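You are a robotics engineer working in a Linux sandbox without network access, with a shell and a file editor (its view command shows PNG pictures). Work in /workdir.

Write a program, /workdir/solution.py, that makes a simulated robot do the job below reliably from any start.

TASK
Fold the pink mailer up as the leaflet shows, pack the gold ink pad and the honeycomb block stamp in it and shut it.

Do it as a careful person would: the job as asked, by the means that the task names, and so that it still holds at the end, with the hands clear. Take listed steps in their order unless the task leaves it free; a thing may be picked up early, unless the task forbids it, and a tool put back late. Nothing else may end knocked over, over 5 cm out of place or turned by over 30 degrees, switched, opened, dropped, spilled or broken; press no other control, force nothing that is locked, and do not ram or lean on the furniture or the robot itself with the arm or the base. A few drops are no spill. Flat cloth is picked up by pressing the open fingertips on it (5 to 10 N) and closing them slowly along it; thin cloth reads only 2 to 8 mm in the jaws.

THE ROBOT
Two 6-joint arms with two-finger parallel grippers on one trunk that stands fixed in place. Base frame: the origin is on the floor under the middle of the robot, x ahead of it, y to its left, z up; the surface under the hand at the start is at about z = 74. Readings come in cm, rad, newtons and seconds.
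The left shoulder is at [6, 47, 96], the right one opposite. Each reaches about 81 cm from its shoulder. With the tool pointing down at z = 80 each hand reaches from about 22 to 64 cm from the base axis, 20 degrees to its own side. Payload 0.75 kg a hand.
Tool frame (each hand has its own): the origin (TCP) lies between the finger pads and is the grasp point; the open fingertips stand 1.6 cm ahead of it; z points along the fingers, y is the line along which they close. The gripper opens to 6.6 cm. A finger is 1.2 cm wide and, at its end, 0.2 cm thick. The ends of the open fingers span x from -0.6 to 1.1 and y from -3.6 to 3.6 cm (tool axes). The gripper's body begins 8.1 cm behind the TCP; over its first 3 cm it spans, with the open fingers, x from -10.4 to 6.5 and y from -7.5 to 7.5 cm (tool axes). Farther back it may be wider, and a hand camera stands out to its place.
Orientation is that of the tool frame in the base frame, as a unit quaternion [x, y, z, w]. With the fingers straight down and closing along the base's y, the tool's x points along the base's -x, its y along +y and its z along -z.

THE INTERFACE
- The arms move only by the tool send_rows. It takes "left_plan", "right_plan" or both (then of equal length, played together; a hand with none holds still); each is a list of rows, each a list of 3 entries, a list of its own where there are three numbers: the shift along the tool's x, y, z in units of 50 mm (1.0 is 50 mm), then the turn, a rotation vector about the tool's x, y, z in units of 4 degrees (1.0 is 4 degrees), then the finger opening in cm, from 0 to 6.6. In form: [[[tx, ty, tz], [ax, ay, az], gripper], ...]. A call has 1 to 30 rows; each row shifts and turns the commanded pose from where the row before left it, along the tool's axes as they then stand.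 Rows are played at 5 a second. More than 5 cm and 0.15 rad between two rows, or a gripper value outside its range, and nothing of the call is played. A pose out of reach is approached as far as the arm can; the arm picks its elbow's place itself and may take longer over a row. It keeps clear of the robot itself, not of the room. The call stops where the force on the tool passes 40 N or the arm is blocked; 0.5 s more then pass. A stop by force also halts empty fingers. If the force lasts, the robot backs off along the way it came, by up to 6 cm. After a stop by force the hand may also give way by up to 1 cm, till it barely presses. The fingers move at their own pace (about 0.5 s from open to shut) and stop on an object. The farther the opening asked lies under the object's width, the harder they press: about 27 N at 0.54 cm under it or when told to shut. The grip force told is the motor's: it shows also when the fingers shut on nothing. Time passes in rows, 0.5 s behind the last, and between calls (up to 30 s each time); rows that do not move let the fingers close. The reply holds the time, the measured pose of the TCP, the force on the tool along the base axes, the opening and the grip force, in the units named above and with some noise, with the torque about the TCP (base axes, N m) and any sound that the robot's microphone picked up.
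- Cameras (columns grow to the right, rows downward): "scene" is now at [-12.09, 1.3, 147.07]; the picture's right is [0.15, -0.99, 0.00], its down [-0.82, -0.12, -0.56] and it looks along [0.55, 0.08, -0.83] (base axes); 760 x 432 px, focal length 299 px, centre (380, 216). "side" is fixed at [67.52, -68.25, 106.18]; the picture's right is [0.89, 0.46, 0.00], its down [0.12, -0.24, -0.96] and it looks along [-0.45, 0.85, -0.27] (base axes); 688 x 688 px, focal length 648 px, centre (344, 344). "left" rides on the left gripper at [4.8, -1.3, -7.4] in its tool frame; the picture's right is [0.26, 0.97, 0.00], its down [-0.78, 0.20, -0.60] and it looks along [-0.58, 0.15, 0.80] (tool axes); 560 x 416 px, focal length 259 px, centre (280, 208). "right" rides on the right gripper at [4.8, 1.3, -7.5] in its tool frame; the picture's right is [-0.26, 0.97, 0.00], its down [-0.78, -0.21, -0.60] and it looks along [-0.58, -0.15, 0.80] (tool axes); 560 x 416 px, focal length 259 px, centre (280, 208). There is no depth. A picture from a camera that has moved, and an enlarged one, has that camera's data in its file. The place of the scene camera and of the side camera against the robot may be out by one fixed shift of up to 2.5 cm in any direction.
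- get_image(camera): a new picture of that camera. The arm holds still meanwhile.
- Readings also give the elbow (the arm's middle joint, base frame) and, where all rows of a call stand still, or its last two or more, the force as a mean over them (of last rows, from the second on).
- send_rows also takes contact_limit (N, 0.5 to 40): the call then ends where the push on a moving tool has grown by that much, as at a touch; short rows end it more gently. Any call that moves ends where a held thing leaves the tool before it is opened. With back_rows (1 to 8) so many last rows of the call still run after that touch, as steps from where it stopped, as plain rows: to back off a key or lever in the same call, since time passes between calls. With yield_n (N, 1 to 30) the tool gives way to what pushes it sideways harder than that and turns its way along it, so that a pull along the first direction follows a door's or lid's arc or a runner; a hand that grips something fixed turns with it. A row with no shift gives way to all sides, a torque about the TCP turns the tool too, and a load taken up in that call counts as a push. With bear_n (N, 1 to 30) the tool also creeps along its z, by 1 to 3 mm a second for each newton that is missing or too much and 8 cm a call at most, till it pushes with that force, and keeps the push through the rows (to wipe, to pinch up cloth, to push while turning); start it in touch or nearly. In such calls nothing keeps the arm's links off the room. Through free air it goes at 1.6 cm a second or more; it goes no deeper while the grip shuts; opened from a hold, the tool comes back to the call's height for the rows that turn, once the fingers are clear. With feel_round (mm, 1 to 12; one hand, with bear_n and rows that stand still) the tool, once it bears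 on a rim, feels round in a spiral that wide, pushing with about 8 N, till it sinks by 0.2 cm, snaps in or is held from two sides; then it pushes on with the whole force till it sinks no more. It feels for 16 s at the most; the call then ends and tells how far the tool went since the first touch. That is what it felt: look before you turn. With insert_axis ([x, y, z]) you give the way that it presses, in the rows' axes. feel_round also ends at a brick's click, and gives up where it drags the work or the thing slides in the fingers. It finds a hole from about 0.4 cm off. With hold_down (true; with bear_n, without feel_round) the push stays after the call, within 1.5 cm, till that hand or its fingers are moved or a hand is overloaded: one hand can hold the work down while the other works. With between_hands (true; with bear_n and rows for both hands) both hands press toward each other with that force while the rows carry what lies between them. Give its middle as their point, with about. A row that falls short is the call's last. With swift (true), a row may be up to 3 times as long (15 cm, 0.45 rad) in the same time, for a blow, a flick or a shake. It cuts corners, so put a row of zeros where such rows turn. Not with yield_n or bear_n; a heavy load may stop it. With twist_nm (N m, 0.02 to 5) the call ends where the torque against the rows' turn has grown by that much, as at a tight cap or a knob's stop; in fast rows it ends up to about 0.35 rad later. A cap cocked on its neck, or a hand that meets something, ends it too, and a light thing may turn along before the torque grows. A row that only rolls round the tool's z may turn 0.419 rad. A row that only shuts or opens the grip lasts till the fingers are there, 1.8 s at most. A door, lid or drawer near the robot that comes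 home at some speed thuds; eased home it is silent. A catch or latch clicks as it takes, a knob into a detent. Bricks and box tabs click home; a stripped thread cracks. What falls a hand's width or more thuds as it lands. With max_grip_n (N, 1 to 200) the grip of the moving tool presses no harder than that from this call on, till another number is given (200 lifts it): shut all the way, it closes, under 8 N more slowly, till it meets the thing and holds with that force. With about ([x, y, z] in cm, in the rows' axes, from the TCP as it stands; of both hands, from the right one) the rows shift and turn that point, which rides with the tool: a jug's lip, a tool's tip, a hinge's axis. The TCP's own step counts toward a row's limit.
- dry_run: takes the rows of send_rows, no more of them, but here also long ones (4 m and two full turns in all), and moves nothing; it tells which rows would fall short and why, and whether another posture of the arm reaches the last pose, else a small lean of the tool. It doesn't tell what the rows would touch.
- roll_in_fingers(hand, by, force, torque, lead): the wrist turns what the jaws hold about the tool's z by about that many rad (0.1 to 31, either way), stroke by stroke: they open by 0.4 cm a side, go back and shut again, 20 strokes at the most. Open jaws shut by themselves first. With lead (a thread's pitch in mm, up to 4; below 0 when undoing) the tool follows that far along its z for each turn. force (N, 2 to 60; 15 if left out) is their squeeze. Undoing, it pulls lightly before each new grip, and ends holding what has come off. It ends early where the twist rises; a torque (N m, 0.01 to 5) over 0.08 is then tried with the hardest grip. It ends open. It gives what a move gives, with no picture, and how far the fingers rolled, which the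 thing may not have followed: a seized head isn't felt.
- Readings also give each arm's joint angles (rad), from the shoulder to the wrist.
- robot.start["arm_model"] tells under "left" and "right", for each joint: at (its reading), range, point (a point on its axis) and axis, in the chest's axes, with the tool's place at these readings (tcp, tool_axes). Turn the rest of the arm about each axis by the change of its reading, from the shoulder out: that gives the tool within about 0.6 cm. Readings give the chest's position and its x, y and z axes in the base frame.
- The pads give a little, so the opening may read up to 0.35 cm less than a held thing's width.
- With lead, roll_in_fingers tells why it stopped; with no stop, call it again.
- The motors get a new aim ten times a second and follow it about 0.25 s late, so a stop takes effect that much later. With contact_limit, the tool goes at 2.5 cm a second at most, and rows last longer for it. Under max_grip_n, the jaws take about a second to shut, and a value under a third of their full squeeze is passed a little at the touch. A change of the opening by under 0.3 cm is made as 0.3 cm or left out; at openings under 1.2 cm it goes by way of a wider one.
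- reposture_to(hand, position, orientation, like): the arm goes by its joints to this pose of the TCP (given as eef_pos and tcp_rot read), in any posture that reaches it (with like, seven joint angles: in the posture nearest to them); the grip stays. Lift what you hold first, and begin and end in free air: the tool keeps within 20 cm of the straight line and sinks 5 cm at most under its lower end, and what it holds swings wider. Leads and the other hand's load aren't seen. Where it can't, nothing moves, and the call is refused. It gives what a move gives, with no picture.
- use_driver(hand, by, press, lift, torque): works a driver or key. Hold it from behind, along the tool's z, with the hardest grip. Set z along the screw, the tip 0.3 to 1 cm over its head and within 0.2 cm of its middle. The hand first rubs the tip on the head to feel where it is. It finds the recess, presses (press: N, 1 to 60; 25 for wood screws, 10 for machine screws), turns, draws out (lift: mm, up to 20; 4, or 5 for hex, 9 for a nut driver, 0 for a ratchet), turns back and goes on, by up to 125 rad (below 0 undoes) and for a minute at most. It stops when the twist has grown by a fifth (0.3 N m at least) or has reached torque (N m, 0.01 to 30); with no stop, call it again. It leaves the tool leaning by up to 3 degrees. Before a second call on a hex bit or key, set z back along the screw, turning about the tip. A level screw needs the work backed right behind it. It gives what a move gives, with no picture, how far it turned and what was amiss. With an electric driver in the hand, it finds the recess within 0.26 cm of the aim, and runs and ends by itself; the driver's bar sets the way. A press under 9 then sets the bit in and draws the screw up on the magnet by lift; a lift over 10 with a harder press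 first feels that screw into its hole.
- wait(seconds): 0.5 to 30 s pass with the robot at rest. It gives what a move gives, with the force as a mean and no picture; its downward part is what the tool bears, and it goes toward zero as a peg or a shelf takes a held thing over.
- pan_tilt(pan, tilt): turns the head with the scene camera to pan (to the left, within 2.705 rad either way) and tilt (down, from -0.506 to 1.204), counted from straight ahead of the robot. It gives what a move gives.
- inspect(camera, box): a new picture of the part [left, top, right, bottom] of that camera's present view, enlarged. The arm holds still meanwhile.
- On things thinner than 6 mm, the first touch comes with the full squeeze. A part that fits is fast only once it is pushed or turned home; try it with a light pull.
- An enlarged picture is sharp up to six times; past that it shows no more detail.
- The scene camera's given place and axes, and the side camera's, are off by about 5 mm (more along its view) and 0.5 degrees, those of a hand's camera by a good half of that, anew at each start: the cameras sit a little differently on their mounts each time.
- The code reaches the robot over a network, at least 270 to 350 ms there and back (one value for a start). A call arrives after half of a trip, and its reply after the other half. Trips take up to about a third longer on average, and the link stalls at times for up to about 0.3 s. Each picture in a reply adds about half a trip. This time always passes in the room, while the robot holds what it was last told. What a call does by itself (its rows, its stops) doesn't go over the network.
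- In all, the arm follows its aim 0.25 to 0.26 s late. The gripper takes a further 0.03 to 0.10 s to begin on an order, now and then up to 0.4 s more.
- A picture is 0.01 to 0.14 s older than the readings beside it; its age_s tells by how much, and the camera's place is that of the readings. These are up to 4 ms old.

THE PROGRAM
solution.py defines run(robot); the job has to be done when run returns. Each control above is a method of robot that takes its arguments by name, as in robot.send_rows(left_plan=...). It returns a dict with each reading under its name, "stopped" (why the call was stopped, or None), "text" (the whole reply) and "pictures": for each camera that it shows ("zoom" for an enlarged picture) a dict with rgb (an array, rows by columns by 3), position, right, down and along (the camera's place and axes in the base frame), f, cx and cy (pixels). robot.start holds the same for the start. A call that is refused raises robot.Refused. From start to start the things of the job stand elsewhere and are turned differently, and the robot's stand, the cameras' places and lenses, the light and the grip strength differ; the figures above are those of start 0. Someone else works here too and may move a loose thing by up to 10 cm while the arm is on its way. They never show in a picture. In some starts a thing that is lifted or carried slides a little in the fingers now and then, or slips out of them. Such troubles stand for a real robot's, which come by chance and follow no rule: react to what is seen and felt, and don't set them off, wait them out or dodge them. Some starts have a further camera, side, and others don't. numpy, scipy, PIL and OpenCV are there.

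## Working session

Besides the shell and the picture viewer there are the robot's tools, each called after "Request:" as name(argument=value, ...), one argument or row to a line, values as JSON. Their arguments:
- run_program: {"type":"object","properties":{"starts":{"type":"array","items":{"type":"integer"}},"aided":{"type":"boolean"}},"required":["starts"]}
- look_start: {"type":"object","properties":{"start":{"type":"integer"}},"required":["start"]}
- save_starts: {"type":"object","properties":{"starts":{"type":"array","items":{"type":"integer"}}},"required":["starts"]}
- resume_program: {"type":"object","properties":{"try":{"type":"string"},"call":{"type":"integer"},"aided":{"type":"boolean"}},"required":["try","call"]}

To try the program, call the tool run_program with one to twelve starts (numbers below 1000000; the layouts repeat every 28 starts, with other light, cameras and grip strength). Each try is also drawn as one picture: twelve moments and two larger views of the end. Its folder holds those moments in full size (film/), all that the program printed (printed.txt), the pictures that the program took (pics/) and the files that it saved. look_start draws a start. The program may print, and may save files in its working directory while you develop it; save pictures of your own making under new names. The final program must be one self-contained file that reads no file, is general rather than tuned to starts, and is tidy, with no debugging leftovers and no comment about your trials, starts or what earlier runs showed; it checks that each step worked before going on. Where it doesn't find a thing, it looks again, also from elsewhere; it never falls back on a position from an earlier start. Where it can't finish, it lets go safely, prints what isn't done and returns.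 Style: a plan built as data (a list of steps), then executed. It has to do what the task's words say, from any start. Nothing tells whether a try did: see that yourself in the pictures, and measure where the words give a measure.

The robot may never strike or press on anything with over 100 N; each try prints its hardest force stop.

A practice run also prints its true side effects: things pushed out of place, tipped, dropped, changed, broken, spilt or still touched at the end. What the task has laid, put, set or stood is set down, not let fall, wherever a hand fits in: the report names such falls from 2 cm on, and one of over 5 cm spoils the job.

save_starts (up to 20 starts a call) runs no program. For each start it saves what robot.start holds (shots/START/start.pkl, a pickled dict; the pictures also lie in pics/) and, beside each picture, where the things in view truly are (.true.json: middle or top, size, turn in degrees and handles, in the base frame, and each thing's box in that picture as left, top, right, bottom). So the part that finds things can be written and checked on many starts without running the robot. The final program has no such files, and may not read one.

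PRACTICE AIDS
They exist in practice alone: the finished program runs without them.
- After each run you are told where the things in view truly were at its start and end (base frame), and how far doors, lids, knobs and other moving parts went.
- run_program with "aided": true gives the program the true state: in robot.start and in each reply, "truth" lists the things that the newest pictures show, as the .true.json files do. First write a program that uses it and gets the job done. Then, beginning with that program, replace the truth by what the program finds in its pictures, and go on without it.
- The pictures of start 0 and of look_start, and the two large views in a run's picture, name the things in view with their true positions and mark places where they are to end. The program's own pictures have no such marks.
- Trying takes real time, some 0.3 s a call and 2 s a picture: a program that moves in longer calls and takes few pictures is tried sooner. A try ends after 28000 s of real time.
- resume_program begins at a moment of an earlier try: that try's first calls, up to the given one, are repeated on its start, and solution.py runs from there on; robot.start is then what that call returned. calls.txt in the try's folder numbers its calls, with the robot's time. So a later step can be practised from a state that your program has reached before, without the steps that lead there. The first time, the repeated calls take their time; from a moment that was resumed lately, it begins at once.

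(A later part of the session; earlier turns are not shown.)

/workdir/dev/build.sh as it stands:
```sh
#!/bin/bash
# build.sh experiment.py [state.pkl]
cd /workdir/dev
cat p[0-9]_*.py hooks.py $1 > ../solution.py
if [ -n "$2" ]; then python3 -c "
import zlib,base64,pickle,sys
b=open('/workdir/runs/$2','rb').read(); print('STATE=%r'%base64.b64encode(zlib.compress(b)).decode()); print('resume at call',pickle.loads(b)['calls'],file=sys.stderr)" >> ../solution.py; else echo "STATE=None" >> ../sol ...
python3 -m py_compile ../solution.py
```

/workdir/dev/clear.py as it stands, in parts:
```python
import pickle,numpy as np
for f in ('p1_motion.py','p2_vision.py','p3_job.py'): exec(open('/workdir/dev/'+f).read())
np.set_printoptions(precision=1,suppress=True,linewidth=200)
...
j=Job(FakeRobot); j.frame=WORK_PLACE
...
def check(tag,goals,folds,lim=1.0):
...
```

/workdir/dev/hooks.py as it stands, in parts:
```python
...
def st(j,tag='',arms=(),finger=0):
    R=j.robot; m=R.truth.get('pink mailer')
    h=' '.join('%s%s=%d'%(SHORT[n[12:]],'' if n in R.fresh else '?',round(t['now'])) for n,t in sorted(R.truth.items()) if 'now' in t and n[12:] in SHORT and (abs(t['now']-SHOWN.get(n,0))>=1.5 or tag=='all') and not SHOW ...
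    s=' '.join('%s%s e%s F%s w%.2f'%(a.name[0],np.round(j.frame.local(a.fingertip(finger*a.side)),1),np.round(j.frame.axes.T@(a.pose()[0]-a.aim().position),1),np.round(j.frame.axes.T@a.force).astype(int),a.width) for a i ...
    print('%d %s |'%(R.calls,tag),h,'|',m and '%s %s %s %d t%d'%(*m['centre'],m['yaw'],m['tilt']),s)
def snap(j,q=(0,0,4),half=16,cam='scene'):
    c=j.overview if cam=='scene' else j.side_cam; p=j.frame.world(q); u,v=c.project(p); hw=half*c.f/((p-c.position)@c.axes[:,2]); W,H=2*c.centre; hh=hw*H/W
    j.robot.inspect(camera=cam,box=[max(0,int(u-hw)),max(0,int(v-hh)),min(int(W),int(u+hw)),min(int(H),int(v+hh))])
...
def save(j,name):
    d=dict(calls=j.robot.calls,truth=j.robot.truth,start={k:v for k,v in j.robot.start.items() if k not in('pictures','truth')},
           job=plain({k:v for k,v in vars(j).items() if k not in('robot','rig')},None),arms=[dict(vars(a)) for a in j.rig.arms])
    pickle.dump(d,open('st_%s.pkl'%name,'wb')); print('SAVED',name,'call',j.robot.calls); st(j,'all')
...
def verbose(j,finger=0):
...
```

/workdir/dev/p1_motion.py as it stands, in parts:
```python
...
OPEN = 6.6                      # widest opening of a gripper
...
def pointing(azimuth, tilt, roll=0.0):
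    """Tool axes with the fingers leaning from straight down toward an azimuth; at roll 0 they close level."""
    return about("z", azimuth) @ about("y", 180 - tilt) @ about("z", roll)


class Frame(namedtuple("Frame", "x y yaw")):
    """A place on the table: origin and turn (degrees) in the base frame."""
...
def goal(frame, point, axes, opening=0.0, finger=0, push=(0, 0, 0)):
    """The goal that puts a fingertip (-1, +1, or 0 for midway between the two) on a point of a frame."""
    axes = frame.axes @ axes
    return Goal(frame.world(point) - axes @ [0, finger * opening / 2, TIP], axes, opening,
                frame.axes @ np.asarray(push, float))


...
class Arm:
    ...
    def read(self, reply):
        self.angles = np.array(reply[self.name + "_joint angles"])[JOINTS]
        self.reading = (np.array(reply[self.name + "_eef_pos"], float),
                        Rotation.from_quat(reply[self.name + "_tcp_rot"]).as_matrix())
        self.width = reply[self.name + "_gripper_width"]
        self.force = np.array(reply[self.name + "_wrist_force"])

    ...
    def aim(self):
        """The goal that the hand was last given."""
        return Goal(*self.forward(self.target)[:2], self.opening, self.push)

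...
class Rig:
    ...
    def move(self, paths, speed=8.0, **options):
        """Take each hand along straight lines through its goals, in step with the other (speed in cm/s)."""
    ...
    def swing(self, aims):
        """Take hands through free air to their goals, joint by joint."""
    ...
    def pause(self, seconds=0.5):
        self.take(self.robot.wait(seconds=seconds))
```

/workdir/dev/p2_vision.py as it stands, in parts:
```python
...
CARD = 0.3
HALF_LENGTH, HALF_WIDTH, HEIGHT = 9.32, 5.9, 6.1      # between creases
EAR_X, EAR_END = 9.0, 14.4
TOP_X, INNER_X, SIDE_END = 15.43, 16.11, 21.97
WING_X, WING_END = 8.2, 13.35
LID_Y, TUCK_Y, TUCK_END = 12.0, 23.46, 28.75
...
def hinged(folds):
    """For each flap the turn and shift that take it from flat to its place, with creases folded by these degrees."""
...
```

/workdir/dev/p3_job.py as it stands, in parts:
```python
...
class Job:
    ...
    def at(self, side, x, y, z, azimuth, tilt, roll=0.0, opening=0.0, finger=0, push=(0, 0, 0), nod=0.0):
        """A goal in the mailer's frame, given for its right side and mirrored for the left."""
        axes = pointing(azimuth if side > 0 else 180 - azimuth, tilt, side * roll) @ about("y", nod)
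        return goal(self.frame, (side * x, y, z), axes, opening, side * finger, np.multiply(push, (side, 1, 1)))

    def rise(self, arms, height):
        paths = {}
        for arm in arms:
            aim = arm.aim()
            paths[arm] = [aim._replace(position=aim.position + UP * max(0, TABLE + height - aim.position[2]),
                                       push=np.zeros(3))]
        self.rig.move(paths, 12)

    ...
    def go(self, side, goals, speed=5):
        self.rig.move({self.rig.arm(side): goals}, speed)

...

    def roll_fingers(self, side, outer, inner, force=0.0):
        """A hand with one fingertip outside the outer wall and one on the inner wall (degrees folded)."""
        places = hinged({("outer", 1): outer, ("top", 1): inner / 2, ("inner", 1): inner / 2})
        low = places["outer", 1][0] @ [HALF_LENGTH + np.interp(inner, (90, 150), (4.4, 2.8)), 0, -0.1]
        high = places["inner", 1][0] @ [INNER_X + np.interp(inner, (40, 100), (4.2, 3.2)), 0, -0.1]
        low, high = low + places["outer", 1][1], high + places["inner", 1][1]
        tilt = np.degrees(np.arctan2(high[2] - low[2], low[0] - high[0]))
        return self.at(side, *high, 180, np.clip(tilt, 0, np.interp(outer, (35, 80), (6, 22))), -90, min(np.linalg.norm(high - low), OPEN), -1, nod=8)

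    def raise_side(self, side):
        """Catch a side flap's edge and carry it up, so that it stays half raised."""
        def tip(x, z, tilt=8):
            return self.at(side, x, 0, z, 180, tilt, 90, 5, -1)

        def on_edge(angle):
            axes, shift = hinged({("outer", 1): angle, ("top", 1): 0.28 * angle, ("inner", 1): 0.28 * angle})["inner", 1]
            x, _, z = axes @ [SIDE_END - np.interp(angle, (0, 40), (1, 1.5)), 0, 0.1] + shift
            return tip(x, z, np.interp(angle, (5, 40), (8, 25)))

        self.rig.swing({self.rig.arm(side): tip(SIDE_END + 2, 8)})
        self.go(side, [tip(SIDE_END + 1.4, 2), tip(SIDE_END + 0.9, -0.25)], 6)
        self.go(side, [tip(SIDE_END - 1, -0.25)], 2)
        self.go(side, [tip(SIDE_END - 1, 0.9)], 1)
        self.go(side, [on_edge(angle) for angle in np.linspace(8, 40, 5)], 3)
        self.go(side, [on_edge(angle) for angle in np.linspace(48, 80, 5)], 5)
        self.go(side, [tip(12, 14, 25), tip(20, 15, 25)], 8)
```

```bash
cd /workdir/dev; python3 - <<'E'
s=open('p3_job.py').read()
a=s.index("    def roll_fingers("); b=s.index("    def raise_side(")
s=s[:a]+'''    def roll_fingers(self, side, outer, inner, tilt, lift=0.0, squeeze=0.0):
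        """A hand with one fingertip on the inner wall and one outside the outer wall (degrees folded)."""
        axes, shift = hinged({("outer", 1): outer, ("top", 1): inner / 2, ("inner", 1): inner / 2})["inner", 1]
        x, _, z = axes @ [INNER_X + 4.9, 0, -0.1] + shift
        span = HALF_LENGTH + 0.3 + z / np.tan(np.radians(outer)) - x
        return self.at(side, x, 0, z + lift, 180, tilt, -90,
                       np.clip(span / np.cos(np.radians(tilt)) - squeeze, 0, OPEN), -1, nod=8)

'''+s[b:]
open('p3_job.py','w').write(s)
E
cat > x7.py <<'E'
def experiment(j):
    R=j.rig.right; L=j.rig.left; verbose(j,-1)
    g=j.roll_fingers(1,88,55,15); j.go(1,[R.aim()._replace(opening=6.6),g,j.roll_fingers(1,90,70,15)],3)
    for a in ((87,90,15),(86,110,12),(86,130,5),(87,145,-3),(88,157,-5,0,.2),(90,166,2,.25,.5),(90,180,5,.3,1)): j.go(1,[j.roll_fingers(1,*a)],3)
    j.rig.pause(1); st(j,'p',[R],-1)
    j.go(1,[j.roll_fingers(1,90,184,-3,0,1)],3); j.rig.pause(1); st(j,'p',[R],-1); snap(j,(8,0,4),12)
    j.go(1,[j.roll_fingers(1,88,166,0)],3); j.go(1,[j.roll_fingers(1,88,145,0)],3);  st(j,'all');  snap(j,(0,0,4),16)
E
./build.sh x7.py 033_start3/st_pressed.pkl
```

```text
resume at call 279
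```

Request:
resume_program(
  try="033_start3",
  call=279,
  aided=true,
)

```text
start 3: the program ran to its end; ended at 525 s after 26 calls; force stops 0; side effects: parcel right side is still touched; parcel right inner is still touched; parcel left back ear is still touched; picture: runs/035_start3/film.png
truly, at the start (base frame, cm): pink mailer middle [29.5, 0.7, 74.1], turned -120.0 degrees; gold ink pad middle [39.5, 32.0, 74.9], turned 152.0 degrees; pink mailer inside top [29.8, 0.5, 74.3], turned -120.0 degrees; honeycomb block stamp middle [36.8, -35.5, 74.9], turned -96.0 degrees; pink mailer right lid wing middle [39.8, -17.2, 74.1], turned to 0.0 degrees (shut 90.0, open 0.0); pink mailer right back ear middle [31.4, -13.8, 74.1], turned to 0.0 degrees (shut 90.0, open 0.0); pink mailer lid middle [44.9, -8.1, 74.1], turned to -0.0 degrees (shut 90.0, open 0.0); pink mailer left front ear middle [27.6, 15.2, 74.1], turned to -0.0 degrees (shut 90.0, open 0.0); pink mailer left outer wall middle [35.6, 11.5, 74.1], turned to -0.0 degrees (shut 90.0, open 0.0); pink mailer left wall top middle [37.3, 14.4, 74.1], turned to 0.0 degrees (shut 90.0, open 0.0); pink mailer back wall middle [37.3, -3.7, 74.1], turned to -0.0 degrees (shut 90.0, open 0.0); pink mailer left inner wall middle [39.0, 17.3, 74.1], turned to 0.0 degrees (shut 90.0, open 0.0); pink mailer tuck flap middle [52.2, -12.3, 74.1], turned to -0.0 degrees (shut 90.0, open 0.0); pink mailer right outer wall middle [23.3, -10.1, 74.1], turned to -0.0 degrees (shut 90.0, open 0.0); pink mailer right wall top middle [21.7, -13.0, 74.1], turned to 0.0 degrees (shut 90.0, open 0.0); pink mailer right inner wall middle [20.0, -15.9, 74.1], turned to 0.0 degrees (shut 90.0,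 open 0.0)
truly, at the end (base frame, cm): pink mailer middle [40.1, -0.2, 74.4], turned -94.0 degrees; gold ink pad middle [39.5, 32.0, 74.9], turned 152.0 degrees; pink mailer inside top [40.5, -0.2, 74.5], turned -94.0 degrees; honeycomb block stamp middle [36.8, -35.5, 74.9], turned -96.0 degrees; pink mailer right inner wall middle [39.7, -7.3, 78.4], turned to 79.0 degrees (shut 90.0, open 0.0); pink mailer right outer wall middle [39.5, -9.5, 77.7], turned to 87.9 degrees (shut 90.0, open 0.0); pink mailer right wall top middle [39.5, -9.2, 80.8], turned to 68.8 degrees (shut 90.0, open 0.0); pink mailer right front ear middle [35.9, -8.9, 77.8], turned to 89.1 degrees (shut 90.0, open 0.0); pink mailer right back ear middle [43.2, -9.4, 77.8], turned to 89.1 degrees (shut 90.0, open 0.0); pink mailer left back ear middle [44.6, 9.3, 77.4], turned to 73.9 degrees (shut 90.0, open 0.0); pink mailer left front ear middle [37.0, 9.7, 77.4], turned to 76.8 degrees (shut 90.0, open 0.0); pink mailer left outer wall middle [41.0, 12.2, 74.1], turned to 1.4 degrees (shut 90.0, open 0.0); pink mailer left wall top middle [41.2, 15.6, 74.1], turned to 0.0 degrees (shut 90.0, open 0.0); pink mailer left lid wing middle [48.3, 10.0, 86.0], turned to 0.0 degrees (shut 90.0, open 0.0); pink mailer front wall middle [33.9, 0.3, 77.4], turned to 82.4 degrees (shut 90.0, open 0.0); pink mailer back wall middle [46.4, -0.5, 77.4], turned to 82.4 degrees (shut 90.0, open 0.0)
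truly, parts that move: pink mailer right lid wing turns from 90 (shut) to 0 (open) degrees: 0 at the start, 0 to 0.8 on the way, 0.8 at the end; pink mailer right back ear turns from 90 (shut) to 0 (open) degrees: 0 at the start, 0 to 90 on the way, 89.1 at the end; pink mailer lid turns from 90 (shut) to 0 (open) degrees: -0 at the start, -0 to -0 on the way, -0 at the end; pink mailer left front ear turns from 90 (shut) to 0 (open) degrees: -0 at the start, -0 to 77.2 on the way, 76.8 at the end; pink mailer left outer wall turns from 90 (shut) to 0 (open) degrees: -0 at the start, -0 to 1.4 on the way, 1.4 at the end; pink mailer left wall top turns from 90 (shut) to 0 (open) degrees: 0 at the start, -0.1 to 0 on the way, 0 at the end; pink mailer back wall turns from 90 (shut) to 0 (open) degrees: -0 at the start, -0 to 87.5 on the way, 82.4 at the end; pink mailer left inner wall turns from 90 (shut) to 0 (open) degrees: 0 at the start, 0 to 0 on the way, -0 at the end
281 experiment | B?=62 F?=73 Lbe=71 Lfe=76 Rbe=90 Rfe=90 Rin=14 Rout=90 Rtop=52 | 40.2 0.3 74.2 -93 t0 r[4.5 0.2 8.7] e[0.  0.2 0.1] F[ 8 -4  2] w5.33
283 experiment | Rtop=64 | 40.2 0.3 74.1 -93 t0 r[4.  0.1 7.7] e[-0.3  0.1  0.4] F[-1  1  3] w5.95
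285 experiment | F=86 Rout=88 Rtop=85 | 40.2 0.3 74.1 -93 t0 r[4.1 0.1 5.9] e[-0.4  0.1  0.3] F[ 5 -4  2] w5.64
287 experiment | Rin=19 Rtop=98 | 40.2 0.3 74.1 -93 t0 r[4.7 0.1 4.3] e[-0.4  0.   0.4] F[ 7 -4  4] w4.87
289 experiment | B=87 Rin=36 Rout=90 | 40.2 0.3 74.1 -93 t0 r[5.6 0.3 3.4] e[-0.2  0.2  0.6] F[ 9 -5  6] w3.84
  [291] stopped in row 2 (right hand): the held thing left the tool; the commanded pose is now the measured one
291 experiment | Rin=54 | 40.3 0.2 74.1 -93 t0 r[6.7 0.4 2.5] e[0. 0. 0.] F[ 2 -2  1] w3.02
  [293] stopped in row 2 (right hand): the held thing left the tool; the commanded pose is now the measured one
293 experiment | B=86 Rin=80 Rout=89 Rtop=85 | 40.4 0.6 74.1 -93 t0 r[7.2 0.6 2.7] e[0. 0. 0.] F[-1  1  1] w1.94
295 experiment | B=84 Lbe=73 Rin=104 Rtop=71 | 40.4 0.8 74.1 -93 t0 r[7.8 0.6 2.7] e[-0.2  0.5  1. ] F[-4  3  8] w1.15
296 p |  | 40.4 0.8 74.1 -93 t0 r[7.7 0.6 2.8] e[-0.2  0.5  1. ] F[-3  4  6] w1.15
298 experiment | Lfe=77 Rin=112 Rout=90 Rtop=68 | 40.4 0.8 74.1 -94 t0 r[8.1 0.6 2.5] e[-0.2  0.5  1.2] F[ 6 -3 12] w0.84
299 p |  | 40.4 0.8 74.1 -94 t0 r[8.1 0.6 2.5] e[-0.2  0.5  1.2] F[ 6 -4 11] w0.84
302 experiment | F=83 Lbe=72 Rin=91 Rout=89 Rtop=74 | 40.1 -0.1 74.1 -94 t0 r[ 7.5 -0.2  1.2] e[ 0.2 -0.2 -0.5] F[-9  6  0] w2.42
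304 experiment | B=82 Lbe=74 Rin=79 Rtop=69 | 40.1 -0.2 74.4 -94 t1 r[ 6.  -0.3  2.2] e[ 0.2 -0.3 -0.5] F[ 2  0 -5] w3.94
304 all | B=82 F=82 Lbe=74 Lfe=77 Lin?=0 Lwing=0 Lout=1 Ltop=0 lid?=0 Rbe=89 Rfe=89 Rin=79 Rwing?=1 Rout=88 Rtop=69 tuck?=0 | 40.1 -0.2 74.4 -94 t1
```

```bash
cd /workdir/dev; python3 - <<'E'
s=open('p1_motion.py').read()
s=s.replace("""done += int(re.search(r"row (\\d+)", stop).group(1)) if stop else 30""","""done += int(re.search(r"row (\\d+)", stop).group(1)) - 1 if stop else 30""")
open('p1_motion.py','w').write(s)
E
grep -n "done +=" p1_motion.py
cat > x7.py <<'E'
def experiment(j):
    R=j.rig.right; L=j.rig.left; verbose(j,-1)
    g=j.roll_fingers(1,88,55,15); j.go(1,[R.aim()._replace(opening=6.6),g,j.roll_fingers(1,90,70,15)],3)
    j.go(1,[j.roll_fingers(1,*a) for a in ((87,90,15),(86,110,10),(86,130,2),(87,145,-3,.3),(88,157,-4,.5,.2))],3)
    j.go(1,[j.roll_fingers(1,*a) for a in ((90,166,2,.9,.5),(90,180,3,1,1))],3)
    j.rig.pause(1); st(j,'p',[R],-1); save(j,'pinched')
    for t in (-4,-10,0): j.go(1,[j.roll_fingers(1,90,182,t,1,1)],2); j.rig.pause(1); st(j,'t%d'%t,[R],-1)
    for n in (12,6):
        j.rig.move({R:[R.aim()]*5},3,max_grip_n=n); j.rig.pause(2); st(j,'n%d'%n,[R],-1)
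    j.rig.move({R:[j.roll_fingers(1,88,166,0,.8)]},1,max_grip_n=200); j.go(1,[j.roll_fingers(1,88,145,0)],3);  st(j,'all');  snap(j,(0,0,4),16)
E
./build.sh x7.py 033_start3/st_pressed.pkl
```

```text
205:            done += int(re.search(r"row (\d+)", stop).group(1)) - 1 if stop else 30resume at call 279
```

Request:
resume_program(
  try="033_start3",
  call=279,
  aided=true,
)

```text
start 3: the program ran to its end; ended at 533 s after 27 calls; force stops 0; side effects: parcel right side is still touched; parcel left front ear is still touched; parcel left back ear is still touched; picture: runs/036_start3/film.png
truly, at the start (base frame, cm): pink mailer middle [29.5, 0.7, 74.1], turned -120.0 degrees; gold ink pad middle [39.5, 32.0, 74.9], turned 152.0 degrees; pink mailer inside top [29.8, 0.5, 74.3], turned -120.0 degrees; honeycomb block stamp middle [36.8, -35.5, 74.9], turned -96.0 degrees; pink mailer right lid wing middle [39.8, -17.2, 74.1], turned to 0.0 degrees (shut 90.0, open 0.0); pink mailer right back ear middle [31.4, -13.8, 74.1], turned to 0.0 degrees (shut 90.0, open 0.0); pink mailer lid middle [44.9, -8.1, 74.1], turned to -0.0 degrees (shut 90.0, open 0.0); pink mailer left front ear middle [27.6, 15.2, 74.1], turned to -0.0 degrees (shut 90.0, open 0.0); pink mailer left outer wall middle [35.6, 11.5, 74.1], turned to -0.0 degrees (shut 90.0, open 0.0); pink mailer left wall top middle [37.3, 14.4, 74.1], turned to 0.0 degrees (shut 90.0, open 0.0); pink mailer back wall middle [37.3, -3.7, 74.1], turned to -0.0 degrees (shut 90.0, open 0.0); pink mailer left inner wall middle [39.0, 17.3, 74.1], turned to 0.0 degrees (shut 90.0, open 0.0); pink mailer tuck flap middle [52.2, -12.3, 74.1], turned to -0.0 degrees (shut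 90.0, open 0.0); pink mailer right outer wall middle [23.3, -10.1, 74.1], turned to -0.0 degrees (shut 90.0, open 0.0); pink mailer right wall top middle [21.7, -13.0, 74.1], turned to 0.0 degrees (shut 90.0, open 0.0); pink mailer right inner wall middle [20.0, -15.9, 74.1], turned to 0.0 degrees (shut 90.0, open 0.0)
truly, at the end (base frame, cm): pink mailer middle [40.4, 0.3, 74.2], turned -93.0 degrees; gold ink pad middle [39.5, 32.0, 74.9], turned 152.0 degrees; pink mailer inside top [40.8, 0.3, 74.3], turned -93.0 degrees; honeycomb block stamp middle [36.8, -35.5, 74.9], turned -96.0 degrees; pink mailer right inner wall middle [40.0, -8.3, 77.4], turned to 99.6 degrees (shut 90.0, open 0.0); pink mailer right outer wall middle [39.9, -9.0, 77.3], turned to 89.6 degrees (shut 90.0, open 0.0); pink mailer right wall top middle [39.9, -8.7, 80.4], turned to 79.6 degrees (shut 90.0, open 0.0); pink mailer right front ear middle [36.5, -8.5, 77.3], turned to 89.5 degrees (shut 90.0, open 0.0); pink mailer left back ear middle [44.5, 10.0, 77.1], turned to 69.8 degrees (shut 90.0, open 0.0); pink mailer right back ear middle [43.3, -8.9, 77.2], turned to 89.5 degrees (shut 90.0, open 0.0); pink mailer left front ear middle [37.4, 10.2, 77.2], turned to 74.5 degrees (shut 90.0, open 0.0); pink mailer left outer wall middle [41.1, 12.7, 74.2], turned to 0.6 degrees (shut 90.0, open 0.0); pink mailer left lid wing middle [47.2, 10.4, 86.1], turned to 0.0 degrees (shut 90.0, open 0.0); pink mailer left wall top middle [41.3, 16.1, 74.2], turned to -0.0 degrees (shut 90.0, open 0.0); pink mailer front wall middle [34.3, 0.6, 77.2], turned to 86.5 degrees (shut 90.0, open 0.0); pink mailer back wall middle [46.4, 0.0, 77.2], turned to 88.1 degrees (shut 90.0, open 0.0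)
truly, parts that move: pink mailer right lid wing turns from 90 (shut) to 0 (open) degrees: 0 at the start, 0 to 0.8 on the way, 0.8 at the end; pink mailer right back ear turns from 90 (shut) to 0 (open) degrees: 0 at the start, 0 to 90.1 on the way, 89.5 at the end; pink mailer lid turns from 90 (shut) to 0 (open) degrees: -0 at the start, -0 to -0 on the way, -0 at the end; pink mailer left front ear turns from 90 (shut) to 0 (open) degrees: -0 at the start, -0 to 76.1 on the way, 74.5 at the end; pink mailer left outer wall turns from 90 (shut) to 0 (open) degrees: -0 at the start, -0 to 0.7 on the way, 0.6 at the end; pink mailer left wall top turns from 90 (shut) to 0 (open) degrees: 0 at the start, 0 to 0 on the way, -0 at the end; pink mailer back wall turns from 90 (shut) to 0 (open) degrees: -0 at the start, -0 to 88.1 on the way, 88.1 at the end; pink mailer left inner wall turns from 90 (shut) to 0 (open) degrees: 0 at the start, 0 to 0 on the way, -0 at the end
281 experiment | B?=62 F?=73 Lbe=71 Lfe=76 Rbe=90 Rfe=90 Rin=14 Rout=90 Rtop=52 | 40.2 0.3 74.2 -93 t0 r[4.5 0.2 8.7] e[0.  0.2 0.1] F[ 8 -4  2] w5.33
283 experiment | B=87 Rin=48 Rtop=99 | 40.2 0.3 74.1 -93 t0 r[6.4 0.4 3.1] e[-0.1  0.4  0.6] F[ 9 -5  9] w3.00
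285 experiment | Rin=98 Rtop=73 | 40.3 0.3 74.1 -93 t0 r[8.  0.6 3.2] e[0.1 0.6 0.8] F[ 1  1 10] w1.32
286 p |  | 40.3 0.3 74.1 -93 t0 r[8.1 0.5 3.2] e[0.2 0.5 0.8] F[1 1 9] w1.30
SAVED pinched call 286
286 all | B=87 F?=73 Lbe=70 Lfe=75 Lin?=0 Lwing=0 Lout=1 Ltop=0 lid?=0 Rbe=90 Rfe=90 Rin=99 Rwing=1 Rout=90 Rtop=72 tuck?=0 | 40.3 0.3 74.1 -93 t0 
288 experiment |  | 40.3 0.3 74.1 -93 t0 r[8.  0.5 3. ] e[0.1 0.5 0.7] F[14 -7 12] w1.34
289 t-4 | Rin=109 Rtop=69 | 40.3 0.3 74.1 -93 t0 r[8.3 0.6 3.1] e[0.2 0.5 0.8] F[14 -6 10] w1.03
  [291] heard: click, click
291 experiment | Rin=101 Rtop=80 | 40.4 0.3 74.2 -93 t0 r[8.5 0.7 2.9] e[0.4 0.7 0.6] F[ 17 -11  10] w1.06
292 t-10 |  | 40.4 0.3 74.1 -93 t0 r[8.4 0.7 2.9] e[0.4 0.6 0.6] F[17 -8 10] w1.08
294 experiment |  | 40.4 0.3 74.1 -93 t0 r[8.5 0.7 2.9] e[0.3 0.7 0.6] F[-1  3  8] w0.84
295 t0 |  | 40.4 0.3 74.1 -93 t0 r[8.4 0.7 2.9] e[0.2 0.7 0.6] F[-1  3  7] w0.84
  [297] left_mean force: [-4.05, 6.24, 27.02] / right_mean force: [2.47, 1.05, 7.42]
297 experiment |  | 40.4 0.3 74.1 -93 t0 r[8.4 0.7 3. ] e[0.2 0.7 0.6] F[-2  2  6] w0.89
298 n12 |  | 40.4 0.3 74.1 -93 t0 r[8.4 0.7 2.9] e[0.2 0.6 0.6] F[1 2 6] w0.89
  [300] left_mean force: [-3.81, 6.21, 26.91] / right_mean force: [1.31, -0.75, 6.03]
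300 experiment |  | 40.4 0.3 74.1 -93 t0 r[8.4 0.8 3. ] e[0.2 0.7 0.6] F[1 1 6] w0.91
301 n6 |  | 40.4 0.3 74.1 -93 t0 r[8.4 0.7 2.9] e[0.3 0.7 0.6] F[1 1 6] w0.91
303 experiment | F=86 | 40.4 0.3 74.2 -93 t0 r[7.  0.2 3.3] e[-0.3  0.2  0.7] F[ 7 -5  1] w2.38
305 experiment |  | 40.4 0.3 74.2 -93 t0 r[ 5.5 -0.3  2.5] e[-0.2 -0.3 -0.2] F[ 7 -4  2] w4.03
305 all | B=88 F=86 Lbe=70 Lfe=74 Lin?=0 Lwing=0 Lout=1 Ltop=0 lid?=0 Rbe=90 Rfe=90 Rin=100 Rwing?=1 Rout=90 Rtop=80 tuck?=0 | 40.4 0.3 74.2 -93 t0
```

```bash
cd /workdir/dev
python3 - <<'E'
s=open('p3_job.py').read()
s+='''
    def ear_fingers(self, back, front, lift=0.0, force=0.0):
        """The left hand with the flanks of its fingers on the top edges of the left ears."""
        places = hinged({"back": back, "front": front, ("back ear", 1): 75, ("front ear", 1): 75})
        tips = [places[name, 1][0] @ [EAR_X + 4.9, end * (HALF_WIDTH + 4.6), CARD / 2] + places[name, 1][1]
                for name, end in (("back ear", 1), ("front ear", -1))]
        x, y, z = np.mean(tips, 0)
        return self.at(-1, x - 2.2, y, z + 0.58 + lift, 180, 74, 0, min(OPEN, tips[0][1] - tips[1][1] - 0.3),
                       push=(0, 0, -force))

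    def draw_walls_upright(self, back, front):
        self.rise([self.rig.left], 14)
        above = self.ear_fingers(back, front, 6)
        self.rig.swing({self.rig.left: above._replace(position=above.position + self.frame.axes @ [-3, 0, 2])})
        self.go(-1, [above, self.ear_fingers(back, front, 1)], 6)
        self.go(-1, [self.ear_fingers(back + part * (93 - back), front + part * (93 - front), 0, 4 + 8 * part)
                     for part in (0, 0.33, 0.66, 1)], 2)

    def start_roll(self, side):
        first = self.roll_fingers(side, 37, 18, 6)
        self.rig.swing({self.rig.arm(side): first._replace(position=first.position + self.frame.axes @ [4.5 * side, 0, 5])})
        self.go(side, [first._replace(position=first.position + self.frame.axes @ [3 * side, 0, 0]), first], 6)
        self.go(side, [self.roll_fingers(side, *stage) for stage in
                       ((45, 25, 9), (60, 35, 14), (72, 45, 18), (80, 65, 18))], 4)

    def finish_roll(self, side):
        self.go(side, [self.roll_fingers(side, *stage) for stage in (
            (85, 90, 15), (86, 110, 10), (86, 130, 2), (87, 145, -3, 0.3), (88, 157, -4, 0.5, 0.2),
            (90, 166, 2, 0.9, 0.5))], 3)
        self.seat_tabs(side)

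    def seat_tabs(self, side):
        self.rig.heard = ""
        for _ in range(3):
            for tilt in (6, -11):
                self.go(side, [self.roll_fingers(side, 90, 182, tilt, 1, 1)] * 4, 2)
            if "click" in self.rig.heard:
                break
        self.go(side, [self.at(side, 9, 0, z, 180, 0, -90, 4, nod=8) for z in (3.5, 13)], 6)

    def pack(self, side, item, width, x):
        """Take a thing by its long sides and set it down in the mailer."""
        arm = self.rig.arm(side)

        def hand(frame, point, opening):
            return goal(frame, point, pointing(90, 14, 180), opening)

        self.rig.swing({arm: hand(item, (0, 0, 10), OPEN)})
        self.go(side, [hand(item, (0, 0.2, 3.5), OPEN), hand(item, (0, 0.2, 0.7), OPEN)], 5)
        self.rig.move({arm: [hand(item, (0, 0.2, 0.7), 0)]}, 8, max_grip_n=20)
        self.rig.pause()
        self.go(side, [hand(item, (0, 0.2, 12), 0)], 8)
        self.rig.swing({arm: hand(self.frame, (side * x, -0.5, 12), 0)})
        self.go(side, [hand(self.frame, (side * x, 0.2, 8), 0), hand(self.frame, (side * x, 0.5, 0.9), 0)], 4)
        self.rig.move({arm: [hand(self.frame, (side * x, 0.5, 0.9), width + 0.6)] * 3}, 20, max_grip_n=200)
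        self.go(side, [hand(self.frame, (side * x, 0.2, 3), width + 0.6), hand(self.frame, (side * x, -0.5, 10), width + 0.6)], 5)

    def hold_front_wall(self, side):
        def hand(z, opening, push=0):
            return self.at(side, 2.8, -HALF_WIDTH - 0.2, z, 180, 15, 180, opening, push=(0, 0, -push))

        self.rig.swing({self.rig.arm(side): hand(12, 3)})
        self.go(side, [hand(4, 3), hand(4, 0), hand(4, 0), hand(4, 0), hand(4, 0, 12)], 6)

    def wing_finger(self, side, angle, force=0.0, pinch=False):
        """A hand with its nearer fingertip on the outside of a wing and the other behind the lid."""
        axes, shift = hinged({"back": 88, ("wing", 1): angle})["wing", 1]
        point = axes @ [WING_X + 4.3, LID_Y + 7, -0.1] + shift
        opening = 0 if pinch else np.clip(HALF_WIDTH + 0.9 - point[1], 1, OPEN) if angle > 100 else 5.5
        return self.at(side, *point, np.interp(angle, (20, 90), (205, 180)), 72, 0, opening, 1, force * axes[:, 2])

    def fold_wing(self, side):
        start = self.wing_finger(side, -25)
        outside = start._replace(position=start.position + self.frame.axes @ [5 * side, 0, 0])
        self.rig.swing({self.rig.arm(side): outside})
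        self.go(side, [start], 6)
        for angles in ((0, 15, 30, 45), (60, 75, 90), (105, 120, 135), (150, 165)):
            self.go(side, [self.wing_finger(side, angle, min(1 + angle / 40, 4) * (angle < 130)) for angle in angles], 4)
        self.go(side, [self.wing_finger(side, 178, pinch=True)] * 4, 4)
        self.go(side, [self.wing_finger(side, angle) for angle in (160, 140, 120, 100, 80, 60)], 5)
        self.go(side, [self.at(side, 18, 4, 14, 180, 72, 0, 5.5)], 8)
'''
open('p3_job.py','w').write(s)
E
cat > c2.py <<'E'
exec(open('clear.py').read())
j.frame=Frame(40.4,.3,-93)
B={'back':88,'front':87}
for s in (1,-1): B.update({('outer',s):90,('top',s):80,('inner',s):100,('back ear',s):90,('front ear',s):90})
for s in (1,-1):
  H=j.at(-s,2.8,-6.1,4,180,15,180,.3)
  for a in (-25,30,90,135,178): check('w%d'%a,{s:j.wing_finger(s,a,0,a>170),-s:H},{**B,('wing',s):max(a,0)},.4)
  check('pack',{s:goal(j.frame,(s*3.3,.5,.9),pointing(90,14,180),6)},B,.4)
E
python3 c2.py | sed 's/, f[-+]1\/front -\?0.[01]//g' | cut -c1-220
```

```text
w-25 | R q=[  18   57   61   72   85 -117], L q=[ 53  38  87  14  44 131], hands 16.2
w30 | R q=[  19   47   80   76   79 -125], f+1/wingR -0.1, L q=[ 53  38  87  14  44 131], hands 13.6
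w90 | R q=[  26   36  104  100   58 -138], f+1/wingR -0.1, L q=[ 53  38  87  14  44 131], hands 9.3
w135 | R q=[  29   38   99  101   55 -136], f-1/lid 0.2, f-1/wingR 0.4, f+1/wingR -0.0, L q=[ 53  38  87  14  44 131], hands 8.0
w178 | R q=[  30   40   95  100   54 -133], f-1/lid THRU, f-1/wingR THRU, f+1/lid 0.2, f+1/wingR 0.1, L q=[ 53  38  87  14  44 131], hands 8.2
pack | R q=[  56   51   69  -15   55 -113], f+1/front earR 0.2, f+1/topR -0.1, f+1/innerR -0.1
w-25 | L q=[  18   66   42   70   93 -110], R q=[ 55  39  86  12  43 140], hands 16.2
w30 | L q=[  19   53   68   72   85 -121], f-1/wingL -0.1, R q=[ 55  39  86  12  43 140], hands 13.6
w90 | L q=[  24   39   97   92   63 -133], f-1/wingL -0.1, R q=[ 55  39  86  12  43 140], hands 9.3
w135 | L q=[  27   41   93   93   60 -131], f-1/wingL -0.0, f+1/lid 0.2, f+1/wingL 0.4, R q=[ 55  39  86  12  43 140], hands 8.0
w178 | L q=[  29   43   88   93   59 -128], f-1/lid 0.2, f-1/wingL 0.1, f+1/lid THRU, f+1/wingL THRU, R q=[ 55  39  86  12  43 140], hands 8.2
pack | L q=[  55   49   71  -14   52 -120], f-1/front earL 0.2, f-1/topL -0.1, f-1/innerL -0.1
```

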